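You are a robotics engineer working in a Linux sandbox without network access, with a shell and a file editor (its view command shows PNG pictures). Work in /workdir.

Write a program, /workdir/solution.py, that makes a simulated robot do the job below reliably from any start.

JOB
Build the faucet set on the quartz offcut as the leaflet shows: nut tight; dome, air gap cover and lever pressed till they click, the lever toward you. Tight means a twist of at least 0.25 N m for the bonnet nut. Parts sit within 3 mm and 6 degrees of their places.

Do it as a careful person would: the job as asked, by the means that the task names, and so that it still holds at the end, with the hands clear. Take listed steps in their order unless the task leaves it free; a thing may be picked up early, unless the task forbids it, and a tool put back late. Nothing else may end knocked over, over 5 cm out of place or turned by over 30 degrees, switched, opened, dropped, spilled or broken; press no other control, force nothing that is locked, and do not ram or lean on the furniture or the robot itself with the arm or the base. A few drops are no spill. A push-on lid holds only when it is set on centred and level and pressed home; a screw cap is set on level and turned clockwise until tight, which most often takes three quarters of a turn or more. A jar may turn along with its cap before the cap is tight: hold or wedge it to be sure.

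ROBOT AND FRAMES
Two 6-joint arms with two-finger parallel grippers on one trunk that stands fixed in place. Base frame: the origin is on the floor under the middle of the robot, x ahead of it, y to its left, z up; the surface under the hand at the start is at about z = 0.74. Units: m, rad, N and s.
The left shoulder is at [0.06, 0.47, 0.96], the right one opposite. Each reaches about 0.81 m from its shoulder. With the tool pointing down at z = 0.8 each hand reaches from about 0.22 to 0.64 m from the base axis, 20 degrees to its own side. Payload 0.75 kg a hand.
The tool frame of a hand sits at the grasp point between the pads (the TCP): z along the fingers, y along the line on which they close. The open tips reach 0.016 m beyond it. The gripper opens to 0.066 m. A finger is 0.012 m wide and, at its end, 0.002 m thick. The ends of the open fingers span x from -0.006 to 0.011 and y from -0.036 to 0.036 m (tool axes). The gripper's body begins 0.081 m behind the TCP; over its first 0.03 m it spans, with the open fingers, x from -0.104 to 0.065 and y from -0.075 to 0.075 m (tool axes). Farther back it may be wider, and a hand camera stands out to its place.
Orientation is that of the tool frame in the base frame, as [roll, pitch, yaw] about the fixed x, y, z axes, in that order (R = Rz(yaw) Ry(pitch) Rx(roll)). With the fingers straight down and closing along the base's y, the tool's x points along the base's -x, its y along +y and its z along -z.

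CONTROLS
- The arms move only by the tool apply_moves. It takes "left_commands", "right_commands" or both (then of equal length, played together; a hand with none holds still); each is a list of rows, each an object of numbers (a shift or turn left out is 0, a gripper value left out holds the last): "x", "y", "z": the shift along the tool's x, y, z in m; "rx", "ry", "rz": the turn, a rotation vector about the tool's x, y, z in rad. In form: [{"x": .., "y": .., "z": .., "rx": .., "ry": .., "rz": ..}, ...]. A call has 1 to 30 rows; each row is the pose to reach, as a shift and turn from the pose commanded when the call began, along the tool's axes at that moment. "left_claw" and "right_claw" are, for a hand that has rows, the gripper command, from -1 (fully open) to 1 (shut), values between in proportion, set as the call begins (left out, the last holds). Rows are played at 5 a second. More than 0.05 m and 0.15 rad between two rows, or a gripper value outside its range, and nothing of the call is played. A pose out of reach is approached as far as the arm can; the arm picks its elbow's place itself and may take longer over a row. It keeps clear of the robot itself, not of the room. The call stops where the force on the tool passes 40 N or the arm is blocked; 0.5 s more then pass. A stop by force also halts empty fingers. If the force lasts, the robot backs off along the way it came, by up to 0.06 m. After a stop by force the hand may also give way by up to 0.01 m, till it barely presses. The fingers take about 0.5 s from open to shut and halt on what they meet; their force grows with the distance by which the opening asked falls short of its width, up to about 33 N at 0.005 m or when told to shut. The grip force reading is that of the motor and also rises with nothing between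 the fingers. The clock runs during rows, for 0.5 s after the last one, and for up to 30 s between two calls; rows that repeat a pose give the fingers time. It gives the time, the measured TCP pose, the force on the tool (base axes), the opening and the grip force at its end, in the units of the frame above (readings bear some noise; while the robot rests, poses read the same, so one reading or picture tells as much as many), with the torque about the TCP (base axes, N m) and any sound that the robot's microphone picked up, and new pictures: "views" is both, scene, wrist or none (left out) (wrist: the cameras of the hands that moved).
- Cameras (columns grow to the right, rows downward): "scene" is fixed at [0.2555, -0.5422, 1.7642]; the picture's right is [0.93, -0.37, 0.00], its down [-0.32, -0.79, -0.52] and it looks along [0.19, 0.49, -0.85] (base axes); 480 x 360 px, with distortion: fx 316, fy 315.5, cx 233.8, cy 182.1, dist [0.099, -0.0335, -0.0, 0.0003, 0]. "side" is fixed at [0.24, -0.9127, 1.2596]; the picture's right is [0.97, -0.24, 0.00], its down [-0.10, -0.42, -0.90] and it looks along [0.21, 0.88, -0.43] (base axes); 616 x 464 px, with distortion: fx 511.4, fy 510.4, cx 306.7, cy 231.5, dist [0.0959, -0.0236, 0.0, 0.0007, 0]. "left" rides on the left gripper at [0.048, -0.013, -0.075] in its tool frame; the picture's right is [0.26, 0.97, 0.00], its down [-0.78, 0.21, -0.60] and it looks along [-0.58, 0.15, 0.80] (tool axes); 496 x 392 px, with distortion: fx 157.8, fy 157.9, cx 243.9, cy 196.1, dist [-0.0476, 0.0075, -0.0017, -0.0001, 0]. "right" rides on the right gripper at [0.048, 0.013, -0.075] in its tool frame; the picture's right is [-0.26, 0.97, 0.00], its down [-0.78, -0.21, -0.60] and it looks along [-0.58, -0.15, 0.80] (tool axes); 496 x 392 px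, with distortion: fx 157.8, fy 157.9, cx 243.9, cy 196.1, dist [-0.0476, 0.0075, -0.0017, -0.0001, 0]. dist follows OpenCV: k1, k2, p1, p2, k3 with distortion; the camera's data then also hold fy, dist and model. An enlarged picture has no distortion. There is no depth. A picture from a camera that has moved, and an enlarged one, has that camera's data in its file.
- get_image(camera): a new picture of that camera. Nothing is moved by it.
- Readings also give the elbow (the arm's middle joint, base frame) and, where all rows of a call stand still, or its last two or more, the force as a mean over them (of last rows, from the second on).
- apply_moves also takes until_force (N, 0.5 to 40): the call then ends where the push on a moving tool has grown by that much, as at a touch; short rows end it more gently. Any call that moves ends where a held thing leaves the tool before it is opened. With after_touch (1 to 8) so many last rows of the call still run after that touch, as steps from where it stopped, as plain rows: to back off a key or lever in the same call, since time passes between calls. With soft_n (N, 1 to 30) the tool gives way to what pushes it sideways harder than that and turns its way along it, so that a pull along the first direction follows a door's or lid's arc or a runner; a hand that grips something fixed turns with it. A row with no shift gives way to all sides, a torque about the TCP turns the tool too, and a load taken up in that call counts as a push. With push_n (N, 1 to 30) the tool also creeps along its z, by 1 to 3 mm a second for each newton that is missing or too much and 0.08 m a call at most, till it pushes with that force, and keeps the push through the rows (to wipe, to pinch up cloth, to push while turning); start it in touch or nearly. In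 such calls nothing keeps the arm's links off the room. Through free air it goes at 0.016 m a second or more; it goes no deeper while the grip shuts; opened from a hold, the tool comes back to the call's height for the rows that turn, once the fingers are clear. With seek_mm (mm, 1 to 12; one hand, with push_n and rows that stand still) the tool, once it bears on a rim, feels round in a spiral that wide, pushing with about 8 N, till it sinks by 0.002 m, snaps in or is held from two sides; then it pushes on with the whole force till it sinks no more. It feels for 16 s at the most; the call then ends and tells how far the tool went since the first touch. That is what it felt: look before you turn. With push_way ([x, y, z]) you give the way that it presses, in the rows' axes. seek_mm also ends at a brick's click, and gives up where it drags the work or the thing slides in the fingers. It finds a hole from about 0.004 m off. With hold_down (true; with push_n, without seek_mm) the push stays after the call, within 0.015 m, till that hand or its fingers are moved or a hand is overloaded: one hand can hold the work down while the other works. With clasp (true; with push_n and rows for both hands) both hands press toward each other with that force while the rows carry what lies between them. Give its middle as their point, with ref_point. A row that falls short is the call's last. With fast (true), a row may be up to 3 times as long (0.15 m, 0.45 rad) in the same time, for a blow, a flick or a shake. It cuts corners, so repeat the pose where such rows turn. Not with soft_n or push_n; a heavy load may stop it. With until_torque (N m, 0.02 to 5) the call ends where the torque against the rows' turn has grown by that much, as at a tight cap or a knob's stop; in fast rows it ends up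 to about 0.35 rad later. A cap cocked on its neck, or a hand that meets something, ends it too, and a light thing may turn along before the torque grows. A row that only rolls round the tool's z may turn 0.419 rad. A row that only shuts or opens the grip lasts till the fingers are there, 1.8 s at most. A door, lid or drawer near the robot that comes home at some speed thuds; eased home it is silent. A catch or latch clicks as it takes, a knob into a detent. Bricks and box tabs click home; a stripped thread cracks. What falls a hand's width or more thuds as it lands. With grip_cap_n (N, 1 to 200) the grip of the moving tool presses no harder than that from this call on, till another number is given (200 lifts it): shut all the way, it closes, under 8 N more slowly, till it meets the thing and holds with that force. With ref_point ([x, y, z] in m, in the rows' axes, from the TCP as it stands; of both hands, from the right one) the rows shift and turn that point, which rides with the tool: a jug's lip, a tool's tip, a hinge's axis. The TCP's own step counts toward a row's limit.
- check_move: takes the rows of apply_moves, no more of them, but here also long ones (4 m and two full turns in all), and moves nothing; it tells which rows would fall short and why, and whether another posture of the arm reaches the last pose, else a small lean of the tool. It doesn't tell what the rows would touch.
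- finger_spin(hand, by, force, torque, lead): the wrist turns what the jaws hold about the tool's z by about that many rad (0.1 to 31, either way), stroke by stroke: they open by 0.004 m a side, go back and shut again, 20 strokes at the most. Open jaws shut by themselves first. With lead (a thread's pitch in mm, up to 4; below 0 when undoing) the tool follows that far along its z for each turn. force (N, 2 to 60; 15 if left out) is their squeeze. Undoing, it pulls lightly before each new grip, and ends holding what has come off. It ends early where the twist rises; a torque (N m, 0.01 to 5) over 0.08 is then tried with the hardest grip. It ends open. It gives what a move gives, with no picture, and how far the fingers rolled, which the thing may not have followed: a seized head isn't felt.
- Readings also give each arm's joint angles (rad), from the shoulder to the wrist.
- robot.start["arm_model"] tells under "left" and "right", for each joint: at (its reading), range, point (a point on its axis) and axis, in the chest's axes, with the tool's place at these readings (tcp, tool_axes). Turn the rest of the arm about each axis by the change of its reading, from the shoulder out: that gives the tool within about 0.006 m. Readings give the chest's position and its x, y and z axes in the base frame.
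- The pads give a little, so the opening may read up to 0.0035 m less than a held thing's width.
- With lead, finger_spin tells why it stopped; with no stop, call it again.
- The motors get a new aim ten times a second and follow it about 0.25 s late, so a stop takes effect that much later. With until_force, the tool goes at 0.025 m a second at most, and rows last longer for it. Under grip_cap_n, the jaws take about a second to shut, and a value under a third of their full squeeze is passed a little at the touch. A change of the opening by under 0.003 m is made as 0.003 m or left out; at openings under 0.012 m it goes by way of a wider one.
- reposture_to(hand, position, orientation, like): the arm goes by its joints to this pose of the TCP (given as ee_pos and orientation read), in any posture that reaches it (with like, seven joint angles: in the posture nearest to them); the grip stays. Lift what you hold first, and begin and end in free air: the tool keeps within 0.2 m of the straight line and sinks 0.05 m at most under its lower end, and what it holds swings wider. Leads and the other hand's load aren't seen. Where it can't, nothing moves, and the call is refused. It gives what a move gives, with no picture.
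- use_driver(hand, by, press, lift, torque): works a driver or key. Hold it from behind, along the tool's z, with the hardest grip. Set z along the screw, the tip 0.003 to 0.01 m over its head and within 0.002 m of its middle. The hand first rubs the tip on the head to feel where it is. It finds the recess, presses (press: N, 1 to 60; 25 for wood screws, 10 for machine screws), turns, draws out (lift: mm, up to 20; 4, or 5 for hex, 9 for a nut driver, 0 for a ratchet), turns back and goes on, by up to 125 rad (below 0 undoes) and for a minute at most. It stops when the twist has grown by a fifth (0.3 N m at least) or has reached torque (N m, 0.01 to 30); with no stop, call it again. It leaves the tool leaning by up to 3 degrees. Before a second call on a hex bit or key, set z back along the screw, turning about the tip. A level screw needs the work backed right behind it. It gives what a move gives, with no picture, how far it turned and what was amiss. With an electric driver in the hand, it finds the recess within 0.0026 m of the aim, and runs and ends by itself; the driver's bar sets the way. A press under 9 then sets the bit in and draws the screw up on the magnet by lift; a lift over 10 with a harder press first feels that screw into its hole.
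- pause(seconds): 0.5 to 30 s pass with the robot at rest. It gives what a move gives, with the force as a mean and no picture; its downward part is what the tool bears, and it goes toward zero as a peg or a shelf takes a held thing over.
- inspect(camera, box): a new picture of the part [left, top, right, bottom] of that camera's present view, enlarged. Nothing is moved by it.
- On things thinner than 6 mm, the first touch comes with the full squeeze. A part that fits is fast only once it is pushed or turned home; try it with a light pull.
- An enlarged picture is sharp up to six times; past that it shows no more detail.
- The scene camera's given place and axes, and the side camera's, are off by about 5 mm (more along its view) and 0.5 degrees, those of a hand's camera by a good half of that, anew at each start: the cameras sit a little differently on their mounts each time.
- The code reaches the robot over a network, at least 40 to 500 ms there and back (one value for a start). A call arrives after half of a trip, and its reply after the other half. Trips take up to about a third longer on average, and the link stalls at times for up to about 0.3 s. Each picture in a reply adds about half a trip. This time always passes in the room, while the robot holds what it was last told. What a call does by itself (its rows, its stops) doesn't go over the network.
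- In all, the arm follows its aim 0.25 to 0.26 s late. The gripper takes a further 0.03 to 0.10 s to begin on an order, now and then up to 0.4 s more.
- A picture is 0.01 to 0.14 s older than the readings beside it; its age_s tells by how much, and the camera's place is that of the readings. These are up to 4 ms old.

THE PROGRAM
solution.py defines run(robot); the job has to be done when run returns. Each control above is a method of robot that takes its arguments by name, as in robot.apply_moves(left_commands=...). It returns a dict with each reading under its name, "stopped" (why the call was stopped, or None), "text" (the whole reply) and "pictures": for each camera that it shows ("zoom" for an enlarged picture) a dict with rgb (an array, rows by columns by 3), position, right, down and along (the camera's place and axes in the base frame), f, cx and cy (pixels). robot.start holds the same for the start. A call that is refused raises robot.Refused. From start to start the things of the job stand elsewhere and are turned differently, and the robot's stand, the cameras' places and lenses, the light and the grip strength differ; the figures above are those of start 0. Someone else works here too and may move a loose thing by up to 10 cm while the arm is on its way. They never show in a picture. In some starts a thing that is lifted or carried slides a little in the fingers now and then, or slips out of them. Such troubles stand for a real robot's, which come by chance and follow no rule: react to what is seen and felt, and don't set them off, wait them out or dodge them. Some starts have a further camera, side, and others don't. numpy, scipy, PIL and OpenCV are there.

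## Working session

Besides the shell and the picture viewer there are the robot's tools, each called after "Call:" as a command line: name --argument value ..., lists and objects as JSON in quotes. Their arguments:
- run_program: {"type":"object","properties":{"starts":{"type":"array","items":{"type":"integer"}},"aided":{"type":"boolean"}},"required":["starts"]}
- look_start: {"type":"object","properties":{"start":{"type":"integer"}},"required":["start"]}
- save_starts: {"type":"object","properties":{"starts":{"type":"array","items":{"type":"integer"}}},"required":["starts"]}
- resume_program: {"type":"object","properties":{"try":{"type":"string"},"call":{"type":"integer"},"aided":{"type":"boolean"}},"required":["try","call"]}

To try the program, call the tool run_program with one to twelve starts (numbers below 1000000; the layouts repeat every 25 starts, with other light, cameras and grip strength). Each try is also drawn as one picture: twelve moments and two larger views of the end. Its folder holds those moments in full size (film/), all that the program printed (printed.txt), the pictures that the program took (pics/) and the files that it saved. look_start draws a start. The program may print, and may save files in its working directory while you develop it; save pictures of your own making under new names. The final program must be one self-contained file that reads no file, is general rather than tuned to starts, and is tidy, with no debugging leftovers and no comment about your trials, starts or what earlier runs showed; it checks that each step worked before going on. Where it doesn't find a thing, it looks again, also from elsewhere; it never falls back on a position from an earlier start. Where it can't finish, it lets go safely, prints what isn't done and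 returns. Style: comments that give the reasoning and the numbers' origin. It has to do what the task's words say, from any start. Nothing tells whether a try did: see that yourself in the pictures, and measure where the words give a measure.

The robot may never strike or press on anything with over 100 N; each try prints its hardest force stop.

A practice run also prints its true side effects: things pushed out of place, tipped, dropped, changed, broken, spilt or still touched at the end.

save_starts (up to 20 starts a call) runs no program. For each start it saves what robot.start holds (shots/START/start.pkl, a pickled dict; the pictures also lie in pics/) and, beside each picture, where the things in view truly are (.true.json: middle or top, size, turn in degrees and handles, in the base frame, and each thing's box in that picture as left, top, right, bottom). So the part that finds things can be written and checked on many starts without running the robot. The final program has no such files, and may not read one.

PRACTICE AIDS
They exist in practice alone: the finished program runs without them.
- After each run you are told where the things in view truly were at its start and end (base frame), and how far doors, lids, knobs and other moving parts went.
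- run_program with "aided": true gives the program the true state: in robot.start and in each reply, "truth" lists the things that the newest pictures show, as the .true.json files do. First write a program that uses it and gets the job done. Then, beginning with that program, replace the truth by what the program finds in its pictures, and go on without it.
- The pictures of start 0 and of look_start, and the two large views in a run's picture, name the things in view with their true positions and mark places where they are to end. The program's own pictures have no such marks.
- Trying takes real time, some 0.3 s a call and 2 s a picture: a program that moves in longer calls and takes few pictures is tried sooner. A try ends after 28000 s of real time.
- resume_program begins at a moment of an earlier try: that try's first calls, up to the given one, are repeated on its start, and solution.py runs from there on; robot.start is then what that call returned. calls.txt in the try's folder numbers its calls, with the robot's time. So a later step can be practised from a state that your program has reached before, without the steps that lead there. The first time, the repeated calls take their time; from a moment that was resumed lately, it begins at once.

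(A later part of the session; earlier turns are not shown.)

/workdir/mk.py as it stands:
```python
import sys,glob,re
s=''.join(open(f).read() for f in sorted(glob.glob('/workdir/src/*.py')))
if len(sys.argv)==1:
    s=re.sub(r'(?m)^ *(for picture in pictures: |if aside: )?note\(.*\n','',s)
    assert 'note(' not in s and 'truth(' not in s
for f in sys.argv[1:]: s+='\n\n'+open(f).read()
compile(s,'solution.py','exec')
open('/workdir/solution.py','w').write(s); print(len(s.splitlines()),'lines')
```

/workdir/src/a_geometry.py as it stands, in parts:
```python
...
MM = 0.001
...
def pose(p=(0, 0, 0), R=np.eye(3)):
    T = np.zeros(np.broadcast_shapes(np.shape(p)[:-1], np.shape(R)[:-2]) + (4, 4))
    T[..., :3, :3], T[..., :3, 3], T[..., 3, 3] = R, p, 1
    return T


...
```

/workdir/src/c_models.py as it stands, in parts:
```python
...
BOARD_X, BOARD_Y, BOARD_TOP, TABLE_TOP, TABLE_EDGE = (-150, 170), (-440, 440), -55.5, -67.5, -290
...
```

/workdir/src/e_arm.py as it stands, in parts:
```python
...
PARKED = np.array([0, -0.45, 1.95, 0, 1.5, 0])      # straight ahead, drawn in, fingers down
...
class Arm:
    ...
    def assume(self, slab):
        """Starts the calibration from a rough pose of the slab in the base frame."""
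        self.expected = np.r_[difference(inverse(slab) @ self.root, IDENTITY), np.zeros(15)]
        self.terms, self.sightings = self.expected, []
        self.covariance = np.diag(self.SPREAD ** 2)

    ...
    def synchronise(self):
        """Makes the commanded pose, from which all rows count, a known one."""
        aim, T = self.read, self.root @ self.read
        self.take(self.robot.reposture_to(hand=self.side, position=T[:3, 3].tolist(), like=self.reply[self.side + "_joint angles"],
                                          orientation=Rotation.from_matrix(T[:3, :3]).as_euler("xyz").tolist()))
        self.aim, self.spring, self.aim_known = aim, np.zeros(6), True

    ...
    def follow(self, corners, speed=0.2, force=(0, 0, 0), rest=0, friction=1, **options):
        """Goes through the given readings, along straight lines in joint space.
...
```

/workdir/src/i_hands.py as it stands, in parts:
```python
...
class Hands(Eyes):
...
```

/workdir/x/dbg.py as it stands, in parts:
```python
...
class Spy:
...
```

```bash
cd /workdir; cat src/e_arm.py; cat x/dbg.py x/full.py
```

```text
# ----------------------------------------------------------------------------
# An arm's kinematics, in a frame at its shoulder. The joints are waist,
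# shoulder, elbow, forearm roll, wrist pitch and tool roll, with the right
# arm's signs for both arms.
# ----------------------------------------------------------------------------

# From robot.start["arm_model"]: the upper arm runs 0.3 m with a 0.06 m crank.
UPPER, CRANK, FOREARM, HAND = np.hypot(0.3, 0.06), np.arctan2(0.06, 0.3), 0.3, 0.1997
# Joint stiffness (N m a rad), from the lag and the force read in pressing on the table.
STIFFNESS = np.array([43.0, 265, 227, 78, 37, 10.4])
PARKED = np.array([0, -0.45, 1.95, 0, 1.5, 0])      # straight ahead, drawn in, fingers down


def links(q):
    """For joint angles (..., 6): the joints' points and axes, and the tool's pose."""
    waist = spin(Z, q[..., 0])
    fore = waist @ spin(Y, q[..., 1] + q[..., 2])
    rolled = fore @ spin(Z, q[..., 3])
    hand = rolled @ spin(Y, q[..., 4]) @ spin(Z, q[..., 5])
    elbow = UPPER * (waist @ spin(Y, q[..., 1] + CRANK))[..., 2]
    wrist = elbow + FOREARM * fore[..., 2]
    points = [0 * elbow, 0 * elbow, elbow, wrist, wrist, wrist]
    axes = [waist[..., 2], waist[..., 1], waist[..., 1], fore[..., 2], rolled[..., 1], hand[..., 2]]
    return np.stack(points, -2), np.stack(axes, -2), pose(wrist + HAND * hand[..., 2], hand)


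def angles(T):
    """Joint angles for tool poses (..., 4, 4), elbow up and wrist bent down."""
    wrist = T[..., :3, 3] - HAND * T[..., :3, 2]
    bend = np.arccos(np.clip((norm(wrist) ** 2 - UPPER ** 2 - FOREARM ** 2) / (2 * UPPER * FOREARM), -1, 1))
    lean = np.arctan2(norm(wrist[..., :2]), wrist[..., 2]) - np.arctan2(
        FOREARM * np.sin(bend), UPPER + FOREARM * np.cos(bend))
    M = (spin(Z, bearing(wrist)) @ spin(Y, lean + bend)).swapaxes(-1, -2) @ T[..., :3, :3]
    return np.stack([bearing(wrist), lean - CRANK, bend + CRANK, bearing(M[..., 2]),
                     np.arccos(np.clip(M[..., 2, 2], -1, 1)), np.arctan2(M[..., 2, 1], -M[..., 2, 0])], -1)


def pointing(azimuth, tilt, roll=0.0):
    """The tool's axes with the fingers leaning from straight down toward an azimuth."""
    return spin(Z, azimuth) @ spin(Y, np.pi - np.asarray(tilt)) @ spin(Z, roll)


def leverage(q):
    """Each joint's torque (N m) from the arm's weight, taken as 0.8 kg at the
    elbow, at the wrist and in the middle of the hand."""
    points, axes, T = links(q)
    wrist = points[..., 3, :]
    torque = np.zeros(q.shape)
    for place, joints in (points[..., 2, :], 2), (wrist, 3), ((wrist + T[..., :3, 3]) / 2, 5):
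        torque[..., :joints] += np.sum(axes * np.cross(place[..., None, :] - points, -7.85 * Z), -1)[..., :joints]
    return torque


def awkwardness(q):
    """A cost for postures: nothing in the easy range, endless out of bounds.

    The bounds keep 0.06 rad or more inside the joints' ranges, and away from the
    stretched elbow and the straight wrist, where the arm moves erratically.
    """
    low, easy_low = np.array([[-1.6, -1.2, 0.68, -2.6, 0.22, -2.95], [-1.4, -0.9, 1.05, -1.2, 0.55, -2.5]])
    high, easy_high = np.array([[1.6, 1.16, 2.75, 2.6, 2.09, 2.95], [1.4, 0.95, 2.4, 1.2, 1.85, 2.5]])
    excess = np.maximum(np.maximum((easy_low - q) / (easy_low - low), (q - easy_high) / (high - easy_high)), 0)
    return np.where(excess.max(-1) > 1, np.inf, (excess ** 2).sum(-1))


# ----------------------------------------------------------------------------
# An arm. All poses outside this class are in the slab's frame.
# ----------------------------------------------------------------------------

class Arm:
    """One arm, moved by its joint angles.

    Two kinds of error are taken out here. The readings are off the truth by
    what `terms` holds, which is found from pictures of the slab and of the
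    fingertips. And each joint lags behind its aim, by an amount that depends
    on the way it last moved.
    """

    # The terms: the shoulder's place and turn; offsets of the five joints after
    # the waist; sag of four joints (rad a N m); the camera's shift and turn on
    # its mount. Their spreads follow the task's figures for these errors.
    SPREAD = np.r_[0.1, 0.1, 0.01, 0.004, 0.004, 0.2, 0.008, 0.008, 0.045, 0.045, 0.045,
                   0.0005, 0.0012, 0.003, 0.005, [0.003] * 3, [0.005] * 3]

    def __init__(self, robot, side):
        self.robot, self.side = robot, side
        start = robot.start
        self.root = pose(np.add(start["chest position"], start["arm_model"][side]["point"][1]))
        self.lens, self.clicks = start["pictures"][side], 0
        self.take(start)
        self.mount = inverse(self.root @ self.read) @ Picture(self.lens).T
        self.palm = palm(np.sign(self.mount[1, 3]))
        self.aim, self.spring, self.grip, self.aim_known = self.read, np.zeros(6), WIDEST, False
        self.sightings, self.tips = [], None
        self.assume(IDENTITY)

    def take(self, reply):
        self.reply = reply
        self.read = inverse(self.root) @ pose(
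            reply[self.side + "_ee_pos"], Rotation.from_euler("xyz", reply[self.side + "_orientation"]).as_matrix())
        self.q, self.width = angles(self.read), reply[self.side + "_width"]
        self.clicks += "snap" in str(reply.get("heard"))

    @property
    def parked(self):
        return np.abs(self.q - PARKED).max() < 0.1

    # Calibration

    def assume(self, slab):
        """Starts the calibration from a rough pose of the slab in the base frame."""
        self.expected = np.r_[difference(inverse(slab) @ self.root, IDENTITY), np.zeros(15)]
        self.terms, self.sightings = self.expected, []
        self.covariance = np.diag(self.SPREAD ** 2)

    def reframe(self, slab):
        """Takes a new pose of the slab for the frame."""
        change = np.r_[difference(inverse(slab) @ self.base, IDENTITY) - self.terms[:6], np.zeros(15)]
        self.terms, self.expected = self.terms + change, self.expected + change

    @property
    def base(self):
        return pose(self.terms[:3], rot(self.terms[3:6]))

    @staticmethod
    def slack(q, terms):
        """True joint angles less those read."""
        return np.r_[0, terms[6:11]] + np.r_[0, terms[11:15], 0] * leverage(q)

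    def tool(self, q=None, terms=None):
        """Where the tool truly is at these readings."""
        q, terms = self.q if q is None else q, self.terms if terms is None else terms
        return pose(terms[:3], rot(terms[3:6])) @ links(q + self.slack(q, terms))[2]

    def seat(self, terms):
        """The camera in the tool's frame."""
        return moved(self.mount, terms[15:18], terms[18:])

    def camera(self, q=None):
        return self.tool(q) @ self.seat(self.terms)

    def joints(self, T):
        """The readings at which the tool truly is at T."""
        true = angles(inverse(self.base) @ T)
        return true - self.slack(true - self.slack(true, self.terms), self.terms)

    def learn(self, picture, T, information, tips=False):
        """Adds a fitted pose of the slab (or of the fingertips) and solves for the terms anew."""
        # What the terms leave unexplained: about 0.4 mm and 0.1 degrees at the camera.
        lever = np.eye(6)
        lever[:3, 3:] = np.cross(np.eye(3), T[:3, 3] - picture.eye).T
        covariance = np.linalg.inv(information) + lever @ np.linalg.inv(doubt(0.4 * MM, 0.002)) @ lever.T
        sighting = picture.q, inverse(picture.T) @ T, np.linalg.cholesky(np.linalg.inv(covariance)).T
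        if tips:
            self.tips = sighting
        else:
            self.sightings.append(sighting)

        def misfits(terms):
            rows = [self.tips[2] @ difference(self.seat(terms) @ self.tips[1], IDENTITY)]
            if self.sightings:
                q, seen, scale = map(np.array, zip(*self.sightings))
                slab = self.tool(q, terms) @ self.seat(terms) @ seen
                rows.extend((scale @ np.hstack([slab[:, :3, 3], rotvec(slab)])[..., None])[..., 0])
            return np.array(rows)

        prior = np.diag(self.SPREAD ** -2.0)
        for robust in False, False, True, True:
            misfit = misfits(self.terms)
            J = np.array([(misfits(self.terms + 1e-6 * e) - misfit).ravel() / 1e-6 for e in np.eye(21)]).T
            # A picture that was fitted wrongly loses its say.
            weight = np.repeat(1 / (1 + robust * (norm(misfit) / 4) ** 4), 6)
            self.covariance = np.linalg.inv(prior + J.T @ (weight[:, None] * J))
            self.terms = self.terms - self.covariance @ (J.T @ (weight * misfit.ravel())
                                                         + prior @ (self.terms - self.expected))

    # Moving

    @staticmethod
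    def lag(q, way):
        """Aim less reading for joints that have just moved the given way (rad):
        friction and uncompensated weight, measured over moves in free air."""
        torque = leverage(q)
        half = np.array([0.003, 0.007, 0.010, 0.004, 0.0045, 0.007]) + np.abs(torque) * [0, 0.0005, 0, 0, 0, 0]
        return way * half - torque * [0, 0.0021, 0.002, 0, 0.003, 0]

    def synchronise(self):
        """Makes the commanded pose, from which all rows count, a known one."""
        aim, T = self.read, self.root @ self.read
        self.take(self.robot.reposture_to(hand=self.side, position=T[:3, 3].tolist(), like=self.reply[self.side + "_joint angles"],
                                          orientation=Rotation.from_matrix(T[:3, :3]).as_euler("xyz").tolist()))
        self.aim, self.spring, self.aim_known = aim, np.zeros(6), True

    def play(self, aims, opening=None, may_stop=False, **options):
        """Plays commanded tool poses as rows."""
        if opening is not None:
            self.grip = opening
            options[self.side + "_claw"] = float(np.clip(1 - 2 * opening / WIDEST, -1, 1))
        while len(aims):
            # A call takes 30 rows, and a rotation vector flips at half a turn.
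            rows = inverse(self.aim) @ aims[:30]
            rows = rows[:max(1, np.cumprod(norm(rotvec(rows)) < 2.8).sum())]
            batch, aims = aims[:len(rows)], aims[len(rows):]
            options[self.side + "_commands"] = [dict(zip(("x", "y", "z", "rx", "ry", "rz"), row)) for row in
                                                np.hstack([rows[:, :3, 3], rotvec(rows)]).tolist()]
            self.take(self.robot.apply_moves(**options))
            self.aim = batch[-1]
            if self.reply["stopped"]:
                # The robot now aims at the pose in which it stopped, and may have sagged since.
                self.aim, self.spring, self.aim_known = self.read, np.zeros(6), False
                if may_stop:
                    return
                raise Trouble(self.reply["stopped"])

    def follow(self, corners, speed=0.2, force=(0, 0, 0), rest=0, friction=1, **options):
        """Goes through the given readings, along straight lines in joint space.

        The joints are springs: aiming past a pose by just their deflections
        gives the tool a chosen force there (N) without tipping it.
        """
        q, aim = self.q, angles(self.aim)
        # More than twice the friction is a push on something, which isn't to build up.
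        lag, path = np.clip(aim - q - self.spring, self.lag(q, -2), self.lag(q, 2)), []
        for corner in corners:
            step = corner - q
            way = np.sign(step)
            # A joint that already pulls harder than expected keeps its pull over
            # a small step; one that hardly has to move isn't reversed.
            gap = self.lag(corner, friction * way) - lag
            lag = lag + gap * np.clip(np.abs(step) / np.where(gap * way > 0, 0.0015, 0.04), 0, 1)
            self.spring = self.deflection(corner, force)
            goal = corner + lag + self.spring
            probe = links(np.linspace(aim, goal, 9))[2]
            turns = norm(rotvec(inverse(probe[:-1]) @ probe[1:]))
            # Five rows a second; a row may turn 0.15 rad.
            count = 8 * max(norm(np.diff(probe[:, :3, 3], axis=0)).max() * 5 / speed, turns.max() / min(0.13, speed))
            path.extend(np.linspace(aim, goal, 1 + max(1, int(np.ceil(count))))[1:])
            q, aim = corner, goal
        self.play(links(np.array(path + [aim] * rest))[2], **options)

    def bear(self, q, force=(0, 0, 0), twist=(0, 0, 0), way=0):
        """Bears on what the tool touches at the readings q, with a force and a
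        twist. Only joints that are given a way to move are pulled against their
        friction, which counts toward the 40 N stop."""
        self.spring = self.deflection(q, force, twist)
        aim, goal = angles(self.aim), q + self.lag(q, way) + self.spring
        rows = 2 + int(norm(difference(links(goal)[2], self.aim) * [1, 1, 1, 0.1, 0.1, 0.1]) / 0.012)
        self.play(links(np.vstack([np.linspace(aim, goal, rows)[1:], goal]))[2], may_stop=True)

    def deflection(self, q, force, twist=(0, 0, 0)):
        points, axes, T = links(q)
        return (np.cross(axes, apply(T, PAD) - points) @ (force @ self.base[:3, :3]) + axes @ (twist @ self.base[:3, :3])) / STIFFNESS

    def line(self, T):
        """Readings along the straight way from here to T, a centimetre or 6 degrees apart."""
        here = self.tool()
        way = difference(T, here)
        steps = np.linspace(0, 1, 2 + int(max(norm(way[:3]) / 0.01, norm(way[3:]) / 0.1)))[1:, None]
        return self.joints(moved(here, steps * way[:3], steps * way[3:]))

    def settle(self, T, within):
        """Repeats a move till the tool is at T. Upright, twice the error is allowed;
        and as sticking joints scatter by about 1 mm, a little more after each try."""
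        for allowed in within * np.linspace(1, 1.7, 8):
            if norm(difference(T, self.tool()) * [1, 1, 0.5, 0.05, 0.05, 0.05]) < allowed:
                return
            # Over so short a way, the joints show only this share of their friction.
            self.follow([self.joints(T)], speed=0.04, rest=1, friction=np.array([1, 0.7, 0.4, 0.5, 0.4, 0.6]))

    def set_grip(self, opening, rows=3, **options):
        self.play(np.array([self.aim] * rows), opening, **options)

    # Seeing

    def find_tips(self):
        """Ties the camera to the open fingertips."""
        picture = self.look(apply(self.tool(), [3 * MM, 0, 5 * MM]), 0.04)
        picture.T, picture.scene = self.mount, []
        T, information = fit([picture], TIPS, IDENTITY, doubt(3 * MM, 0.005), (16, 10, 6, 3, 1.5))
        note("tips", picture, [(TIPS, T)], support=picture.support(TIPS, T), off=difference(T, IDENTITY) * 1000)
        self.learn(picture, T, information, tips=True)

    def look(self, point, radius):
        """An enlarged picture round a point, posed by the calibration."""
        x = apply(inverse(self.camera()), point)
        flat = x[:2] / max(x[2], 0.01)
        k1, k2 = self.lens["dist"][:2]
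        square = min(flat @ flat, 4)
        size = np.array(self.lens["rgb"].shape[1::-1])
        middle = flat * (1 + k1 * square + k2 * square ** 2) * self.lens["f"] + [self.lens["cx"], self.lens["cy"]]
        # Past six times there is no more detail.
        half = size * np.clip(radius / norm(x) * (1 + square) ** 0.75 * self.lens["f"] / size[1], 1 / 12, 1 / 2)
        middle = np.clip(middle, half, size - half)
        box = np.r_[middle - half, middle + half].round().astype(int).tolist()
        picture = Picture(self.robot.inspect(camera=self.side, box=box)["pictures"]["zoom"])
        # The joints creep on at rest, so the picture's own place is the latest reading.
        self.read = pose((inverse(self.root) @ picture.T @ inverse(self.mount))[:3, 3], self.read[:3, :3])
        picture.q = self.q = angles(self.read)
        picture.T = self.camera()
        picture.scene = [(fingers(round(self.width / MM)), self.tool())]
        return picture
import pickle, time, os, resource
np.set_printoptions(precision=1, suppress=True, linewidth=200)
LOG = []
CALLS = [0]
SHAPES = {id(v): k for k, v in list(globals().items()) if isinstance(v, Shape)}
def fmt(v):
    if isinstance(v, (float, np.floating)): return f"{v:.2f}"
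    if isinstance(v, tuple): return "(" + " ".join(fmt(x) for x in v) + ")"
    if isinstance(v, list): return "[" + " ".join(fmt(x) for x in v) + "]"
    return str(v)
def note(tag, picture=None, items=(), **values):
    if picture is not None:
        tag = f"#{len(LOG)} " + tag
        def name(sh): return SHAPES.get(id(sh)) or ("fingers", round(sh.solids[0].corners[:, 1].min() * 2000 - 0.4))
        d = dict(tag=tag, jpg=cv2.imencode(".png", picture.rgb)[1], f=picture.f, cx=picture.centre[0], cy=picture.centre[1], position=picture.eye.copy(),
                        right=picture.T[:3, 0].copy(), down=picture.T[:3, 1].copy(), along=picture.T[:3, 2].copy(), q=getattr(picture, "q", None),
                        scene=[(name(sh), T) for sh, T in picture.scene], items=[(name(sh), T) for sh, T in items])
        with open("log.pkl", "ab") as f: pickle.dump(d, f)
        LOG.append(None)
    print(f"[{CALLS[0]}] {tag}", *(f"{k}={fmt(v)}" for k, v in values.items()), file=OUT, flush=True)
OUT = open("notes.txt", "a")
class Spy:
    def __init__(s, robot): s.robot, s.start, s.Refused, s.last = robot, robot.start, robot.Refused, robot.start
    def __getattr__(s, name):
        def call(**kw):
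            t = time.time(); r = getattr(s.robot, name)(**kw); CALLS[0] += 1
            if "clock" in r: s.last = r
            keep = {k: v for k, v in r.items() if k not in ("pictures",)}
            with open("calls.pkl", "ab") as f: pickle.dump((CALLS[0], name, kw, keep, time.time() - t), f)
            if r.get("stopped") or r.get("heard"): note("   ->", stopped=r.get("stopped"), heard=r.get("heard"))
            return r
        return call
def checkpoint(w, name):
    st = dict(arms=[{k: v for k, v in a.__dict__.items() if k not in ("robot", "palm", "reply", "lens")} for a in w.arms],
              parts=[{k: v for k, v in p.__dict__.items() if k in ("T", "mounted", "sure", "fast")} for p in w.parts],
              leaflet=[T for _, T in w.leaflet], calls=CALLS[0])
    if not os.path.exists("start.pkl"): pickle.dump(w.robot.start, open("start.pkl", "wb"))
    pickle.dump(st, open(f"cp_{name}.pkl", "wb"))
    note("CHECKPOINT " + name, clock=w.robot.last["clock"], cpu=time.process_time(), MB=resource.getrusage(0).ru_maxrss // 1000)
def restore(cls, robot, run, name):
    st = pickle.load(open(f"/workdir/runs/{run}/cp_{name}.pkl", "rb")); spy = Spy(robot); now = robot.start
    spy.start = pickle.load(open(f"/workdir/runs/{run}/start.pkl", "rb")); w = cls(spy)
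    for a, d in zip(w.arms, st["arms"]):
        a.__dict__.update(d)
        if a.side + "_ee_pos" in now: a.take(now)
    for p, d in zip(w.parts, st["parts"]): p.__dict__.update(d)
    w.leaflet = [(LEAFLET, T) for T in st["leaflet"]]; CALLS[0] = st["calls"]
    return w
def replay_aims(w, run, upto):
    with open(f"/workdir/runs/{run}/calls.pkl", "rb") as f:
        for _ in range(upto):
            n, name, kw, r, t = pickle.load(f)
            for a in w.arms:
                if name == "reposture_to" and kw["hand"] == a.side:
                    a.aim = inverse(a.root) @ pose(kw["position"], Rotation.from_euler("xyz", kw["orientation"]).as_matrix())
                if name == "apply_moves" and a.side + "_commands" in kw:
                    row = list(kw[a.side + "_commands"][-1].values()); a.aim = a.aim @ pose(row[:3], rot(row[3:])); a.take(r)
                    if r["stopped"]: a.aim = a.read
    CALLS[0] = upto
def truth(w, name):
    return [(np.array(t["centre"]) * 1000, t["yaw"], t["tilt"]) for t in w.robot.last.get("truth", []) if name in t["name"]]
_run, _mount, _prepare = run, Hands.mount, Hands.prepare
def mount(self, part, only_aside=False):
    _mount(self, part, only_aside); checkpoint(self, f"done{self.parts.index(part)}" + "r" * all(p.mounted for p in self.parts) + "a" * only_aside)
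def prepare(self):
    _prepare(self); checkpoint(self, "ready")
Hands.mount, Hands.prepare = mount, prepare
def run(robot):
    _run(Spy(robot))
```

```bash
cd /workdir; python - <<'E'
p='src/a_geometry.py'
s=open(p).read()
doc='''"""Builds the faucet set on the quartz offcut, in the leaflet's order.

The arms are soft and their readings some degrees off, while the parts have about
a millimetre of play on their posts. So all is done by sight of the hands' cameras:
models of the slab, the parts and the fingertips are fitted to enlarged pictures.
Each arm is first calibrated against the slab. Then each part is found, gripped
(and set down for a new grip if need be), looked at in the fingers, threaded over
its post, pressed, screwed tight or turned, and measured before the next one.
"""

'''
if not s.startswith('"""'): open(p,'w').write(doc+s)
E
cat > x/like.py <<'E'
def run(robot):
    w = Hands(Spy(robot))
    for arm in w.arms:
        arm.assume(pose([0.55, 0, 0.74 - TABLE_TOP * MM]))
        q = arm.q
        arm.synchronise()
        print(arm.side, (arm.q - q) * 1000, arm.reply["text"][:600])
        arm.follow([PARKED], rest=1)
        q = arm.q
        arm.synchronise()
        print(arm.side, (arm.q - q) * 1000)
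E
python mk.py x/dbg.py x/like.py; cat src/g_plan.py
```

```text
2380 lines


# ----------------------------------------------------------------------------
# The workplace: what stands in the way, ways round it, and plans to bring a
# part to its seat
# ----------------------------------------------------------------------------

# A carry: by which arm and grasp, where to, and whether that is the seat.
Leg = namedtuple("Leg", "arm grasp site final")


class Workplace:
    def __init__(self, robot):
        self.robot = robot
        self.arms = [Arm(robot, "left"), Arm(robot, "right")]
        self.parts = kit()
        self.leaflet = [(LEAFLET, pose(y * Y)) for y in (-0.2, 0.2)]     # till it is found: wherever it may be
        # The part in a hand: which, its pose in the tool's frame, and the grasp that was aimed at.
        self.held, self.hold, self.grasp, self.holder = None, None, None, None

    def scene(self, without=None):
        """Everything solid, as (shape, pose)."""
        parts = [(part.shape, part.T) for part in self.parts if part.T is not None and part is not without]
        return [(SLAB, IDENTITY), (STANDS, IDENTITY)] + self.leaflet + parts

    def cloud(self, without=None):
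        return np.vstack([apply(T, shape.cloud) for shape, T in self.scene(without)])

    @staticmethod
    def headroom(arm, tools, opening=WIDEST):
        """How far the hand is above the board or the table, and off the robot's own base."""
        corners = np.vstack([fingers(round(opening / MM)).hull[::12], arm.palm.hull[::4]]
                            + [hull.corners for hull in arm.palm.solids + fingers(round(opening / MM), 2).solids])
        points = corners @ tools[..., :3, :3].swapaxes(-1, -2) + tools[..., None, :3, 3]
        # By check_move, the arm keeps the hand beyond x = 0.2 m or above z = 0.85 m.
        x, _, z = np.moveaxis(apply(arm.root @ inverse(arm.base), points), -1, 0)
        return np.minimum(points[..., 2] - floor(points), np.maximum(x - 0.205, z - 0.855)).min(-1)

    @staticmethod
    def room(arm, tool, cloud, opening=WIDEST, limit=0.04):
        """How far the hand is from the nearest point of the cloud."""
        return gap(fingers(round(opening / MM)).solids + arm.palm.solids, tool, cloud, limit)

    def route(self, arm, goal, opening):
        """The risk and the corners of the safest way to a posture. The arm is raised
        at the shoulder as far as it takes to pass over everything; under an
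        overhang it steps aside first."""
        def clearances(q):
            tools = arm.tool(q)
            room = np.minimum([self.room(arm, tool, cloud, opening) for tool in tools], self.headroom(arm, tools))
            if self.held and arm is self.holder:
                points = np.array([apply(tool @ self.hold, self.held.shape.cloud[::5]) for tool in tools])
                room = np.minimum(room, np.minimum(tree.query(points, distance_upper_bound=0.05)[0],
                                                   points[..., 2] - floor(points)).min(1))
            return room

        def risk(corners):
            """The share of the clearance wanted that is missing at the worst spot."""
            q = np.vstack([np.linspace(a, b, 2 + int(np.abs((b - a) * [1, 1, 1, 0.4, 0.4, 0.4]).max() / 0.025))
                           for a, b in pairwise(corners)])
            # The ends may be tight; elsewhere 25 mm cover the lag and corners cut.
            wanted = np.minimum((tight - 3 * MM + 0.25 * norm(arm.tool(q)[:, None, :3, 3] - places)).min(1), 25 * MM)
            return ((wanted - clearances(q)) / (np.maximum(wanted, 0) + 5 * MM)).max()

        def lifted(q, height):
            place = arm.tool(q)[:3, 3]
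            return q - np.eye(6)[1] * max(height - place[2], 0) / norm((place - arm.base[:3, 3])[:2])

        def way_out(end):
            if risk([end, lifted(end, 0.21)]) < 0.15:
                return end
            steps = arm.joints(moved(arm.tool(end), 0.045 * np.vstack([spin(Z, YAWS[2::3])[..., 0], Z])))
            return min([end, *steps[awkwardness(steps) < np.inf]], key=lambda q: risk([end, q, lifted(q, 0.21)]))

        cloud, ends = self.cloud(self.held), np.array([arm.q, goal])
        tree, least, best = cKDTree(cloud), np.inf, None
        tight, places = clearances(ends), arm.tool(ends)[:, :3, 3]
        for aside in False, True:
            first, last = map(way_out, ends) if aside else ends
            for height in -1, 0.06, 0.11, 0.16, 0.21, 0.27:
                corners = np.array([ends[0], first, lifted(first, height), lifted(last, height), last, ends[1]])
                if least > 0:
                    least, best = min((least, best), (risk(corners), corners), key=lambda choice: choice[0])
            if least < 0.15:
                break
        if aside: note("   risky", risk=least, aside=[bool(np.any(best[0] != best[1])), bool(np.any(best[4] != best[5]))], tight=tight * 1000)
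        return least, [corner for before, corner in pairwise(best) if np.any(corner != before)] or [goal]

    def travel(self, arm, goal, opening=None):
        """Goes to a posture, with the other arm drawn back; slowly if the way is narrow."""
        for other in self.arms:
            if other is not arm and not other.parked and goal is not PARKED:
                self.travel(other, PARKED)
        if not arm.aim_known:
            with suppress(self.robot.Refused):
                arm.synchronise()
        risk, corners = self.route(arm, goal, max(arm.width, opening or 0))
        arm.follow(corners, speed=0.2 if risk < 0.35 else 0.07, rest=1, opening=opening)
        if np.abs(arm.q - goal).max() > 0.1:
            raise Trouble(f"the {arm.side} arm falls short")

    def viewpoints(self, arm, point, distances, slants=(0, 20, 40, 55)):
        """Postures, best first, from which the hand camera sees a point past its
        fingers: it does along the tool's z."""
        azimuth = bearing(point - arm.base[:3, 3])
        distance, slant, turn, roll = (grid.ravel() for grid in np.meshgrid(
            distances, np.array(slants) * DEG, np.arange(-90, 91, 30) * DEG, [0, -0.8, 0.8]))
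        R = pointing(azimuth + turn, slant - 0.1, roll)
        eyes = point - distance[:, None] * (R @ unit([-0.1, 0, 1]))
        tools = pose(eyes - R @ arm.mount[:3, 3], R)
        q = arm.joints(tools)
        cost = awkwardness(q) + 0.1 * np.abs(turn) + 0.1 * np.abs(roll) + distance
        cloud = self.cloud(self.held)
        for k in np.argsort(cost):
            if (np.isfinite(cost[k]) and self.headroom(arm, tools[k]) > 0.04 and self.room(arm, tools[k], cloud) > 0.035
                    and unhidden(eyes[k], point[None], self.leaflet)[0]):
                yield q[k]

    def stagings(self, part):
        """Free places to set a part down for a new grip: near the middle of each
        arm's reach, and between the two, where the other arm can take over."""
        tree = cKDTree(self.cloud(part)[:, :2])
        spots = np.array([(x, y, 0) for x in (-205, -100, -40, 20) for y in range(-400, 401, 40)]) * MM
        spots[:, 2] = floor(spots)
        poses = []
        for anchor in apply(self.arms[1].base @ inverse(self.arms[1].root), [(0.34, 0, 0), (0.42, 0.3, 0), (0.42, -0.3, 0)]):
            found = 0
            for spot in spots[np.argsort(norm((spots - anchor)[:, :2]))]:
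                free = []
                for T in (pose(spot, spin(Z, yaw)) @ rest for rest in part.rests() for yaw in YAWS):
                    points = apply(T, part.shape.cloud[::7])
                    low = points[points[:, 2] < spot[2] + 14 * MM]
                    margin = low[:, None] + 8 * MM * np.array([X, -X, Y, -Y])
                    if (tree.query(points[:, :2])[0].min() > 25 * MM and np.all(floor(margin) == spot[2])
                            and low[:, 0].min() > TABLE_EDGE * MM + 0.03 and not part.overhung(T)):
                        free.append(T)
                poses += free
                found += bool(free)
                if found == 2:
                    break
        return poses

    def efforts(self, arm, tools, rise, opening):
        """The awkwardness of tool poses and of lifting from them; endless where
        the hand would be in the table."""
        effort = np.full(len(tools), np.inf)
        for rows in np.array_split(np.flatnonzero(tools[:, 2, 2] < 0.2), 1 + len(tools) // 3000):
            effort[rows] = awkwardness(arm.joints(tools[rows]))
            rows = rows[np.isfinite(effort[rows])]
            effort[rows] = (effort[rows] + awkwardness(arm.joints(raised(tools[rows], rise[rows])))) / 2
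            effort[rows[self.headroom(arm, tools[rows], opening) < -0.7 * MM]] = np.inf
        return effort + 0.4 * angle_between(tools[:, :3, 2], -Z) ** 2

    def makeshifts(self, part):
        """Grasps for a part that lies badly, far off or hemmed in: on any of its
        bands and up to 22 degrees askew. They only serve to fetch it."""
        R = pointing(*(grid.ravel() for grid in np.meshgrid(YAWS, TILTS[4:11], np.arange(-90, 91, 15) * DEG)))
        cloud, grasps = self.cloud(part), []
        cloud = cloud[norm(cloud - part.middle) < 0.3]
        for hold in part.bands * bool(part.weight):
            askew = np.abs(R[:, :, 1] @ part.T[:3, :3] @ hold.axis)
            for pad in PAD, PINCH:
                tools, opening = pose(apply(part.T, hold.centre) - R @ pad, R), min(2 * hold.radius + 0.012, WIDEST)
                for arm in self.arms:
                    cost = self.efforts(arm, tools, np.full(len(R), part.lift), opening) + 8 * askew ** 2 + 4 * R[:, 2, 1] ** 2
                    good = (grasp for k in np.argsort(cost) if cost[k] < np.inf and askew[k] < 0.38
                            and self.room(arm, tools[k], cloud, opening, 6 * MM) > MM
                            for grasp in grasps_on(part.shape, hold, part.T[:3, :3].T @ R[k], pad, 1.5 + 16 * askew[k] ** 2,
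                                                   firm=False, spare=12, up=part.T[2, :3]) if not grasp.back)
                    grasps += islice(good, 12)
        return grasps

    def plan(self, part, shunned=(), direct=True):
        """The first leg of the cheapest way to the seat, if there is one with up to
        two stops for a new grip. A part in the hand starts out with the grip as it is."""
        grasps = part.grasps + ([self.grasp._replace(pose=inverse(self.hold))] if self.held else [])
        cost, leg = self.search(part, grasps, [], shunned, direct)
        # A leg costs 2, so a stop can only pay against a dearer plan.
        if cost > 4.5:
            grasps = grasps if self.held else grasps + self.makeshifts(part)
            cost, leg = self.search(part, grasps, self.stagings(part), shunned, direct)
        return leg

    def search(self, part, grasps, stagings, shunned, direct):
        """Reach is worked out for all grasps at all sites at once. Collisions take
        longer, so only the plan in the lead is checked for them, till one stays
        in the lead."""
        poses, pads, widths, openings, costs, firm, backs = map(np.array, zip(*grasps))
        yaws = [0] if part.facing == "keyed" else YAWS
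        sites = np.array([self.holder.tool() @ self.hold if self.held else part.T]
                         + [part.seat @ pose(R=spin(Z, yaw)) for yaw in yaws] + stagings)
        final = np.arange(1, 1 + len(yaws))
        rise = np.full(len(sites), part.lift)
        rise[final] = part.clear - part.seat[2, 3] + 12 * MM
        drop = overreach(poses) * firm * (np.arange(len(sites)) > 0)[:, None]
        # Round parts give the same tool pose many times over; each is judged once.
        keys = (sites.swapaxes(1, 2) @ np.sin(np.arange(16) ** 2).reshape(4, 4)).reshape(-1, 16) @ poses.reshape(-1, 16).T
        _, first, same = np.unique((keys + drop).round(11), return_index=True, return_inverse=True)
        same = same.reshape(keys.shape)

        def tools(k):
            s, g = divmod(first[k], len(grasps))
            return raised(sites[s] @ poses[g], drop[s, g])

        chunks = np.array_split(np.arange(len(first)), 1 + len(first) // 10000)
        cost = np.array([np.concatenate([self.efforts(arm, tools(k), rise[first[k] // len(grasps)], openings.max())
                                         for k in chunks])[same] for arm in self.arms]) + costs / 2
        # A pinch hardly resists turning about the line between the fingertips.
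        offset = part.centre - (poses[:, :3, :3] @ pads[..., None])[..., 0] - poses[:, :3, 3]
        cost += (part.weight * (sites[:, 2, :3] @ np.cross(poses[:, :3, 1], offset).T) / 0.015) ** 2
        cost[:, final] += np.where(firm, 0, np.inf)
        if part.facing == "swivels":
            cost[:, final] += (0.6 * (np.abs(yaws) > 0.01) + 0.6 * np.abs(part.misturn(yaws)))[:, None]
        starts = sites[0] @ poses
        cost[:, 0] += 4 * starts[:, 2, 1] ** 2       # the fingers come down best when they close level
        cost[:, 0, backs * sites[0, 2, 2] > 9 * MM] = np.inf
        for arm, tool in shunned:
            cost[self.arms.index(arm), 0] += 1.5 * (norm(rotvec(inverse(starts) @ tool)) < 20 * DEG)
        checked = set()
        if self.held:
            a = self.arms.index(self.holder)
            cost[:, 0] = np.inf
            cost[a, 0, -1] = 0
            checked.add((a, same[0, -1]))

        # On its post, what the part rests on is left out: the fingertips are meant to come close to it.
        cloud = self.cloud(part)
        aside = norm(cloud[:, :2] - part.seat[:2, 3])
        tree = cKDTree(cloud[(aside > 0.035) & (cloud[:, 2] > MM)])
        beneath = (aside < 0.05) & (cloud[:, 2] < max(part.seat[2, 3], 0) + MM)
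        for s in final:
            cost[:, s] += np.inf if tree.query(apply(sites[s], part.shape.cloud))[0].min() < 8 * MM else 0

        while True:
            total, legs = self.cheapest(cost, final, direct)
            fresh = {(a, same[s, g]): g for a, g, *ends in legs for s in ends if (a, same[s, g]) not in checked}
            if not legs:
                return total, None
            if not fresh:
                note("   plan", legs=[(self.arms[a].side, "" if firm[g] else "makeshift", int(np.arccos(-(sites[s0] @ poses[g])[2, 2]) / DEG), int(np.arccos(-(sites[s1] @ poses[g])[2, 2]) / DEG), (sites[s1][:2, 3] * 1000).round().tolist(), int(bearing(sites[s1][:3, 0]) / DEG), round(cost[a, s0, g], 1), round(cost[a, s1, g], 1)) for a, g, s0, s1 in legs])
                a, g, _, s = legs[0]
                return total, Leg(self.arms[a], grasps[g], sites[s], s in final)
            for (a, k), g in fresh.items():
                on_post = part.on_post(sites[first[k] // len(grasps)])
                near = cloud[(norm(cloud - apply(tools(k), -0.08 * Z)) < 0.2) & ~(beneath & on_post)]
                stages = [(raised(tools(k) @ pose(-back * Z), height), opening) for height in (0, 0.015, 0.035)
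                          for back, opening in {(0, widths[g]), (0, openings[g]), (backs[g], openings[g])}]
                room = min(self.room(self.arms[a], tool, near, opening, 6 * MM) for tool, opening in stages)
                cost[a, same == k] += np.inf if room < -0.5 * MM else 3 * (1 - room / (6 * MM)) ** 2
            checked |= set(fresh)

    @staticmethod
    def cheapest(cost, final, direct):
        """The least cost and its legs (arm, grasp, from, to), for costs by arm, site and grasp; site 0 is the start."""
        best, least = [], np.inf
        resting, history = np.r_[0, np.full(cost.shape[1] - 1, np.inf)], []
        for _ in range(3):
            taking = resting[:, None] + cost
            origin = taking.argmin(1)
            arriving = (taking.min(1)[:, None] + cost + 2).transpose(1, 0, 2).reshape(cost.shape[1], -1)
            history.append((origin, arriving.argmin(1)))
            resting = arriving.min(1)
            if resting[final].min() < least and (direct or len(history) > 1):
                site, least, best = final[resting[final].argmin()], resting[final].min(), []
                for origin, choice in reversed(history):
                    a, g = divmod(choice[site], cost.shape[2])
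                    best.insert(0, (a, g, origin[a, g], site))
                    site = origin[a, g]
            resting[:final[-1] + 1] = np.inf
        return least, best

    def sweep(self, part, grasps, turn):
        """The arm and grasp that can turn a mounted part farthest about its axis,
        up to the given turn, and how far that is."""
        steps = np.linspace(0, turn, 2 + int(abs(turn) / (5 * DEG)))
        tools = (part.T @ pose(R=spin(Z, steps)))[:, None] @ np.array([grasp.pose for grasp in grasps])
        cloud, choices = self.cloud(part), []
        for arm in self.arms:
            effort = awkwardness(arm.joints(tools)).T
            for g, count in enumerate(np.cumprod(effort < 0.9, 1).sum(1)):
                if count > 1:
                    choices.append((effort[g, :count].mean() + grasps[g].cost - count / 4, arm, g, count))
        for _, arm, g, count in sorted(choices, key=lambda choice: choice[0]):
            if all(self.room(arm, tool, cloud, grasps[g].opening, 6 * MM) > 3 * MM for tool in tools[:count, g]):
                return arm, grasps[g], steps[count - 1]
        raise Trouble(f"no hand can turn the {part.name}")
```

Call:
run_program --starts '[2]'

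```text
start 2: the program ran to its end; ended at 13 s after 6 calls; force stops 0; side effects: none; picture: runs/028_start2/film.png
truly, at the start (base frame, m): base ring middle [0.45, 0.2, 0.764], turned -90.0 degrees; bearing ring middle [0.45, 0.285, 0.762], turned -90.0 degrees; swivel spout middle [0.595, 0.283, 0.795], turned 180.0 degrees; bearing ring middle [0.45, 0.37, 0.762], turned -90.0 degrees; faucet cartridge middle [0.428, -0.115, 0.788], turned -16.0 degrees; soap pump middle [0.596, -0.379, 0.762], turned 29.0 degrees; bonnet nut middle [0.456, -0.227, 0.764], turned 144.0 degrees; dome cover middle [0.415, -0.451, 0.759], turned 101.0 degrees; faucet lever middle [0.605, -0.245, 0.77], turned 73.0 degrees; air gap cover middle [0.665, -0.369, 0.778], turned 103.0 degrees; quartz offcut middle [0.525, -0.015, 0.817], turned -90.0 degrees; faucet kit board middle [0.535, -0.015, 0.769], turned -90.0 degrees
truly, at the end (base frame, m): base ring middle [0.45, 0.2, 0.764], turned -90.0 degrees; bearing ring middle [0.45, 0.285, 0.762], turned -90.0 degrees; swivel spout middle [0.595, 0.283, 0.795], turned 180.0 degrees; bearing ring middle [0.45, 0.37, 0.762], turned -90.0 degrees; faucet cartridge middle [0.428, -0.115, 0.788], turned -16.0 degrees; soap pump middle [0.596, -0.379, 0.762], turned 29.0 degrees; bonnet nut middle [0.456, -0.227, 0.764], turned 144.0 degrees; dome cover middle [0.415, -0.451, 0.759], turned 101.0 degrees; faucet lever middle [0.605, -0.245, 0.77], turned 73.0 degrees; air gap cover middle [0.665, -0.369, 0.778], turned 103.0 degrees; polishing cloth middle [0.499, 0.525, 0.766], its own corners [[0.557, 0.601, 0.744], [0.515, 0.505, 0.742], [0.404, 0.599, 0.744], [0.6, 0.477, 0.751]], 21% lying open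; purple t-shirt middle [0.487, -0.608, 0.784], its own corners (two of the hem, then the upper outer ends) [[0.495, -0.702, 0.743], [0.469, -0.598, 0.742], [0.616, -0.689, 0.752], [0.428, -0.677, 0.741]], the middle of its top edge [0.519, -0.498, 0.745], 12% lying open
left [-1.   6.3  2.4  2.  -1.4 -0.9] clock: 4.6
left_ee_pos: [0.3259, 0.1391, 1.0445]
left_orientation: [3.117, -0.017, 3.138]
left_ft_force: [0.4, 0.9, 2.4]
left_moment: [-0.06, -0.11, 0.02]
left_width: 0.0661
left_gripper_force: 0.1
left_joint angles: [0.894, 0.246, 0.0, 1.299, -0.002, 1.627, 0.89]
left_elbow: [0.142, 0.3681, 1.236]
right_ee_pos: [0.3714, -0.1894, 1.0122]
right_orientation: [-3.126, -0.014, -3.136]
right_ft_force: [0.3, 0.2, -0.3]
right_moment: [0.09, 0.0, 0.03]
right_width: 0.0661
right_gripper_force: 0.2
right_joint angles: [0.733, 0.223, 0.0, 1.438, -0.002, 1.501, 0.728]
right_elbow: [0.153, -0.386, 1.2391]

left [ 1.1  2.4  0.8 -0.4  0.7  3.1]
right [ 0.1  8.3  1.1 -1.4  1.1 -1.9] clock: 9.1
left_ee_pos: [0.3098, 0.4694, 1.0788]
left_orientation: [-3.138, 0.141, 3.138]
left_ft_force: [0.6, 0.2, 3.8]
left_moment: [-0.01, -0.02, 0.0]
left_width: 0.0661
left_gripper_force: 0.1
left_joint angles: [0.0, -0.452, 0.0, 1.955, 0.003, 1.499, -0.005]
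left_elbow: [-0.018, 0.4701, 1.256]
right_ee_pos: [0.3716, -0.1895, 1.0085]
right_orientation: [-3.12, -0.021, -3.136]
right_ft_force: [-0.8, -0.3, 1.9]
right_moment: [0.1, -0.04, -0.02]
right_width: 0.0661
right_gripper_force: 0.1
right_joint angles: [0.733, 0.23, 0.0, 1.442, -0.002, 1.499, 0.728]
right_elbow: [0.154, -0.385, 1.2379]
right [-2.   0.7  2.9  2.5 -0.6 -2.1]
```

```bash
cd /workdir; python mk.py x/dbg.py x/full.py; cp -r src old/src_029
```

```text
2377 lines
```

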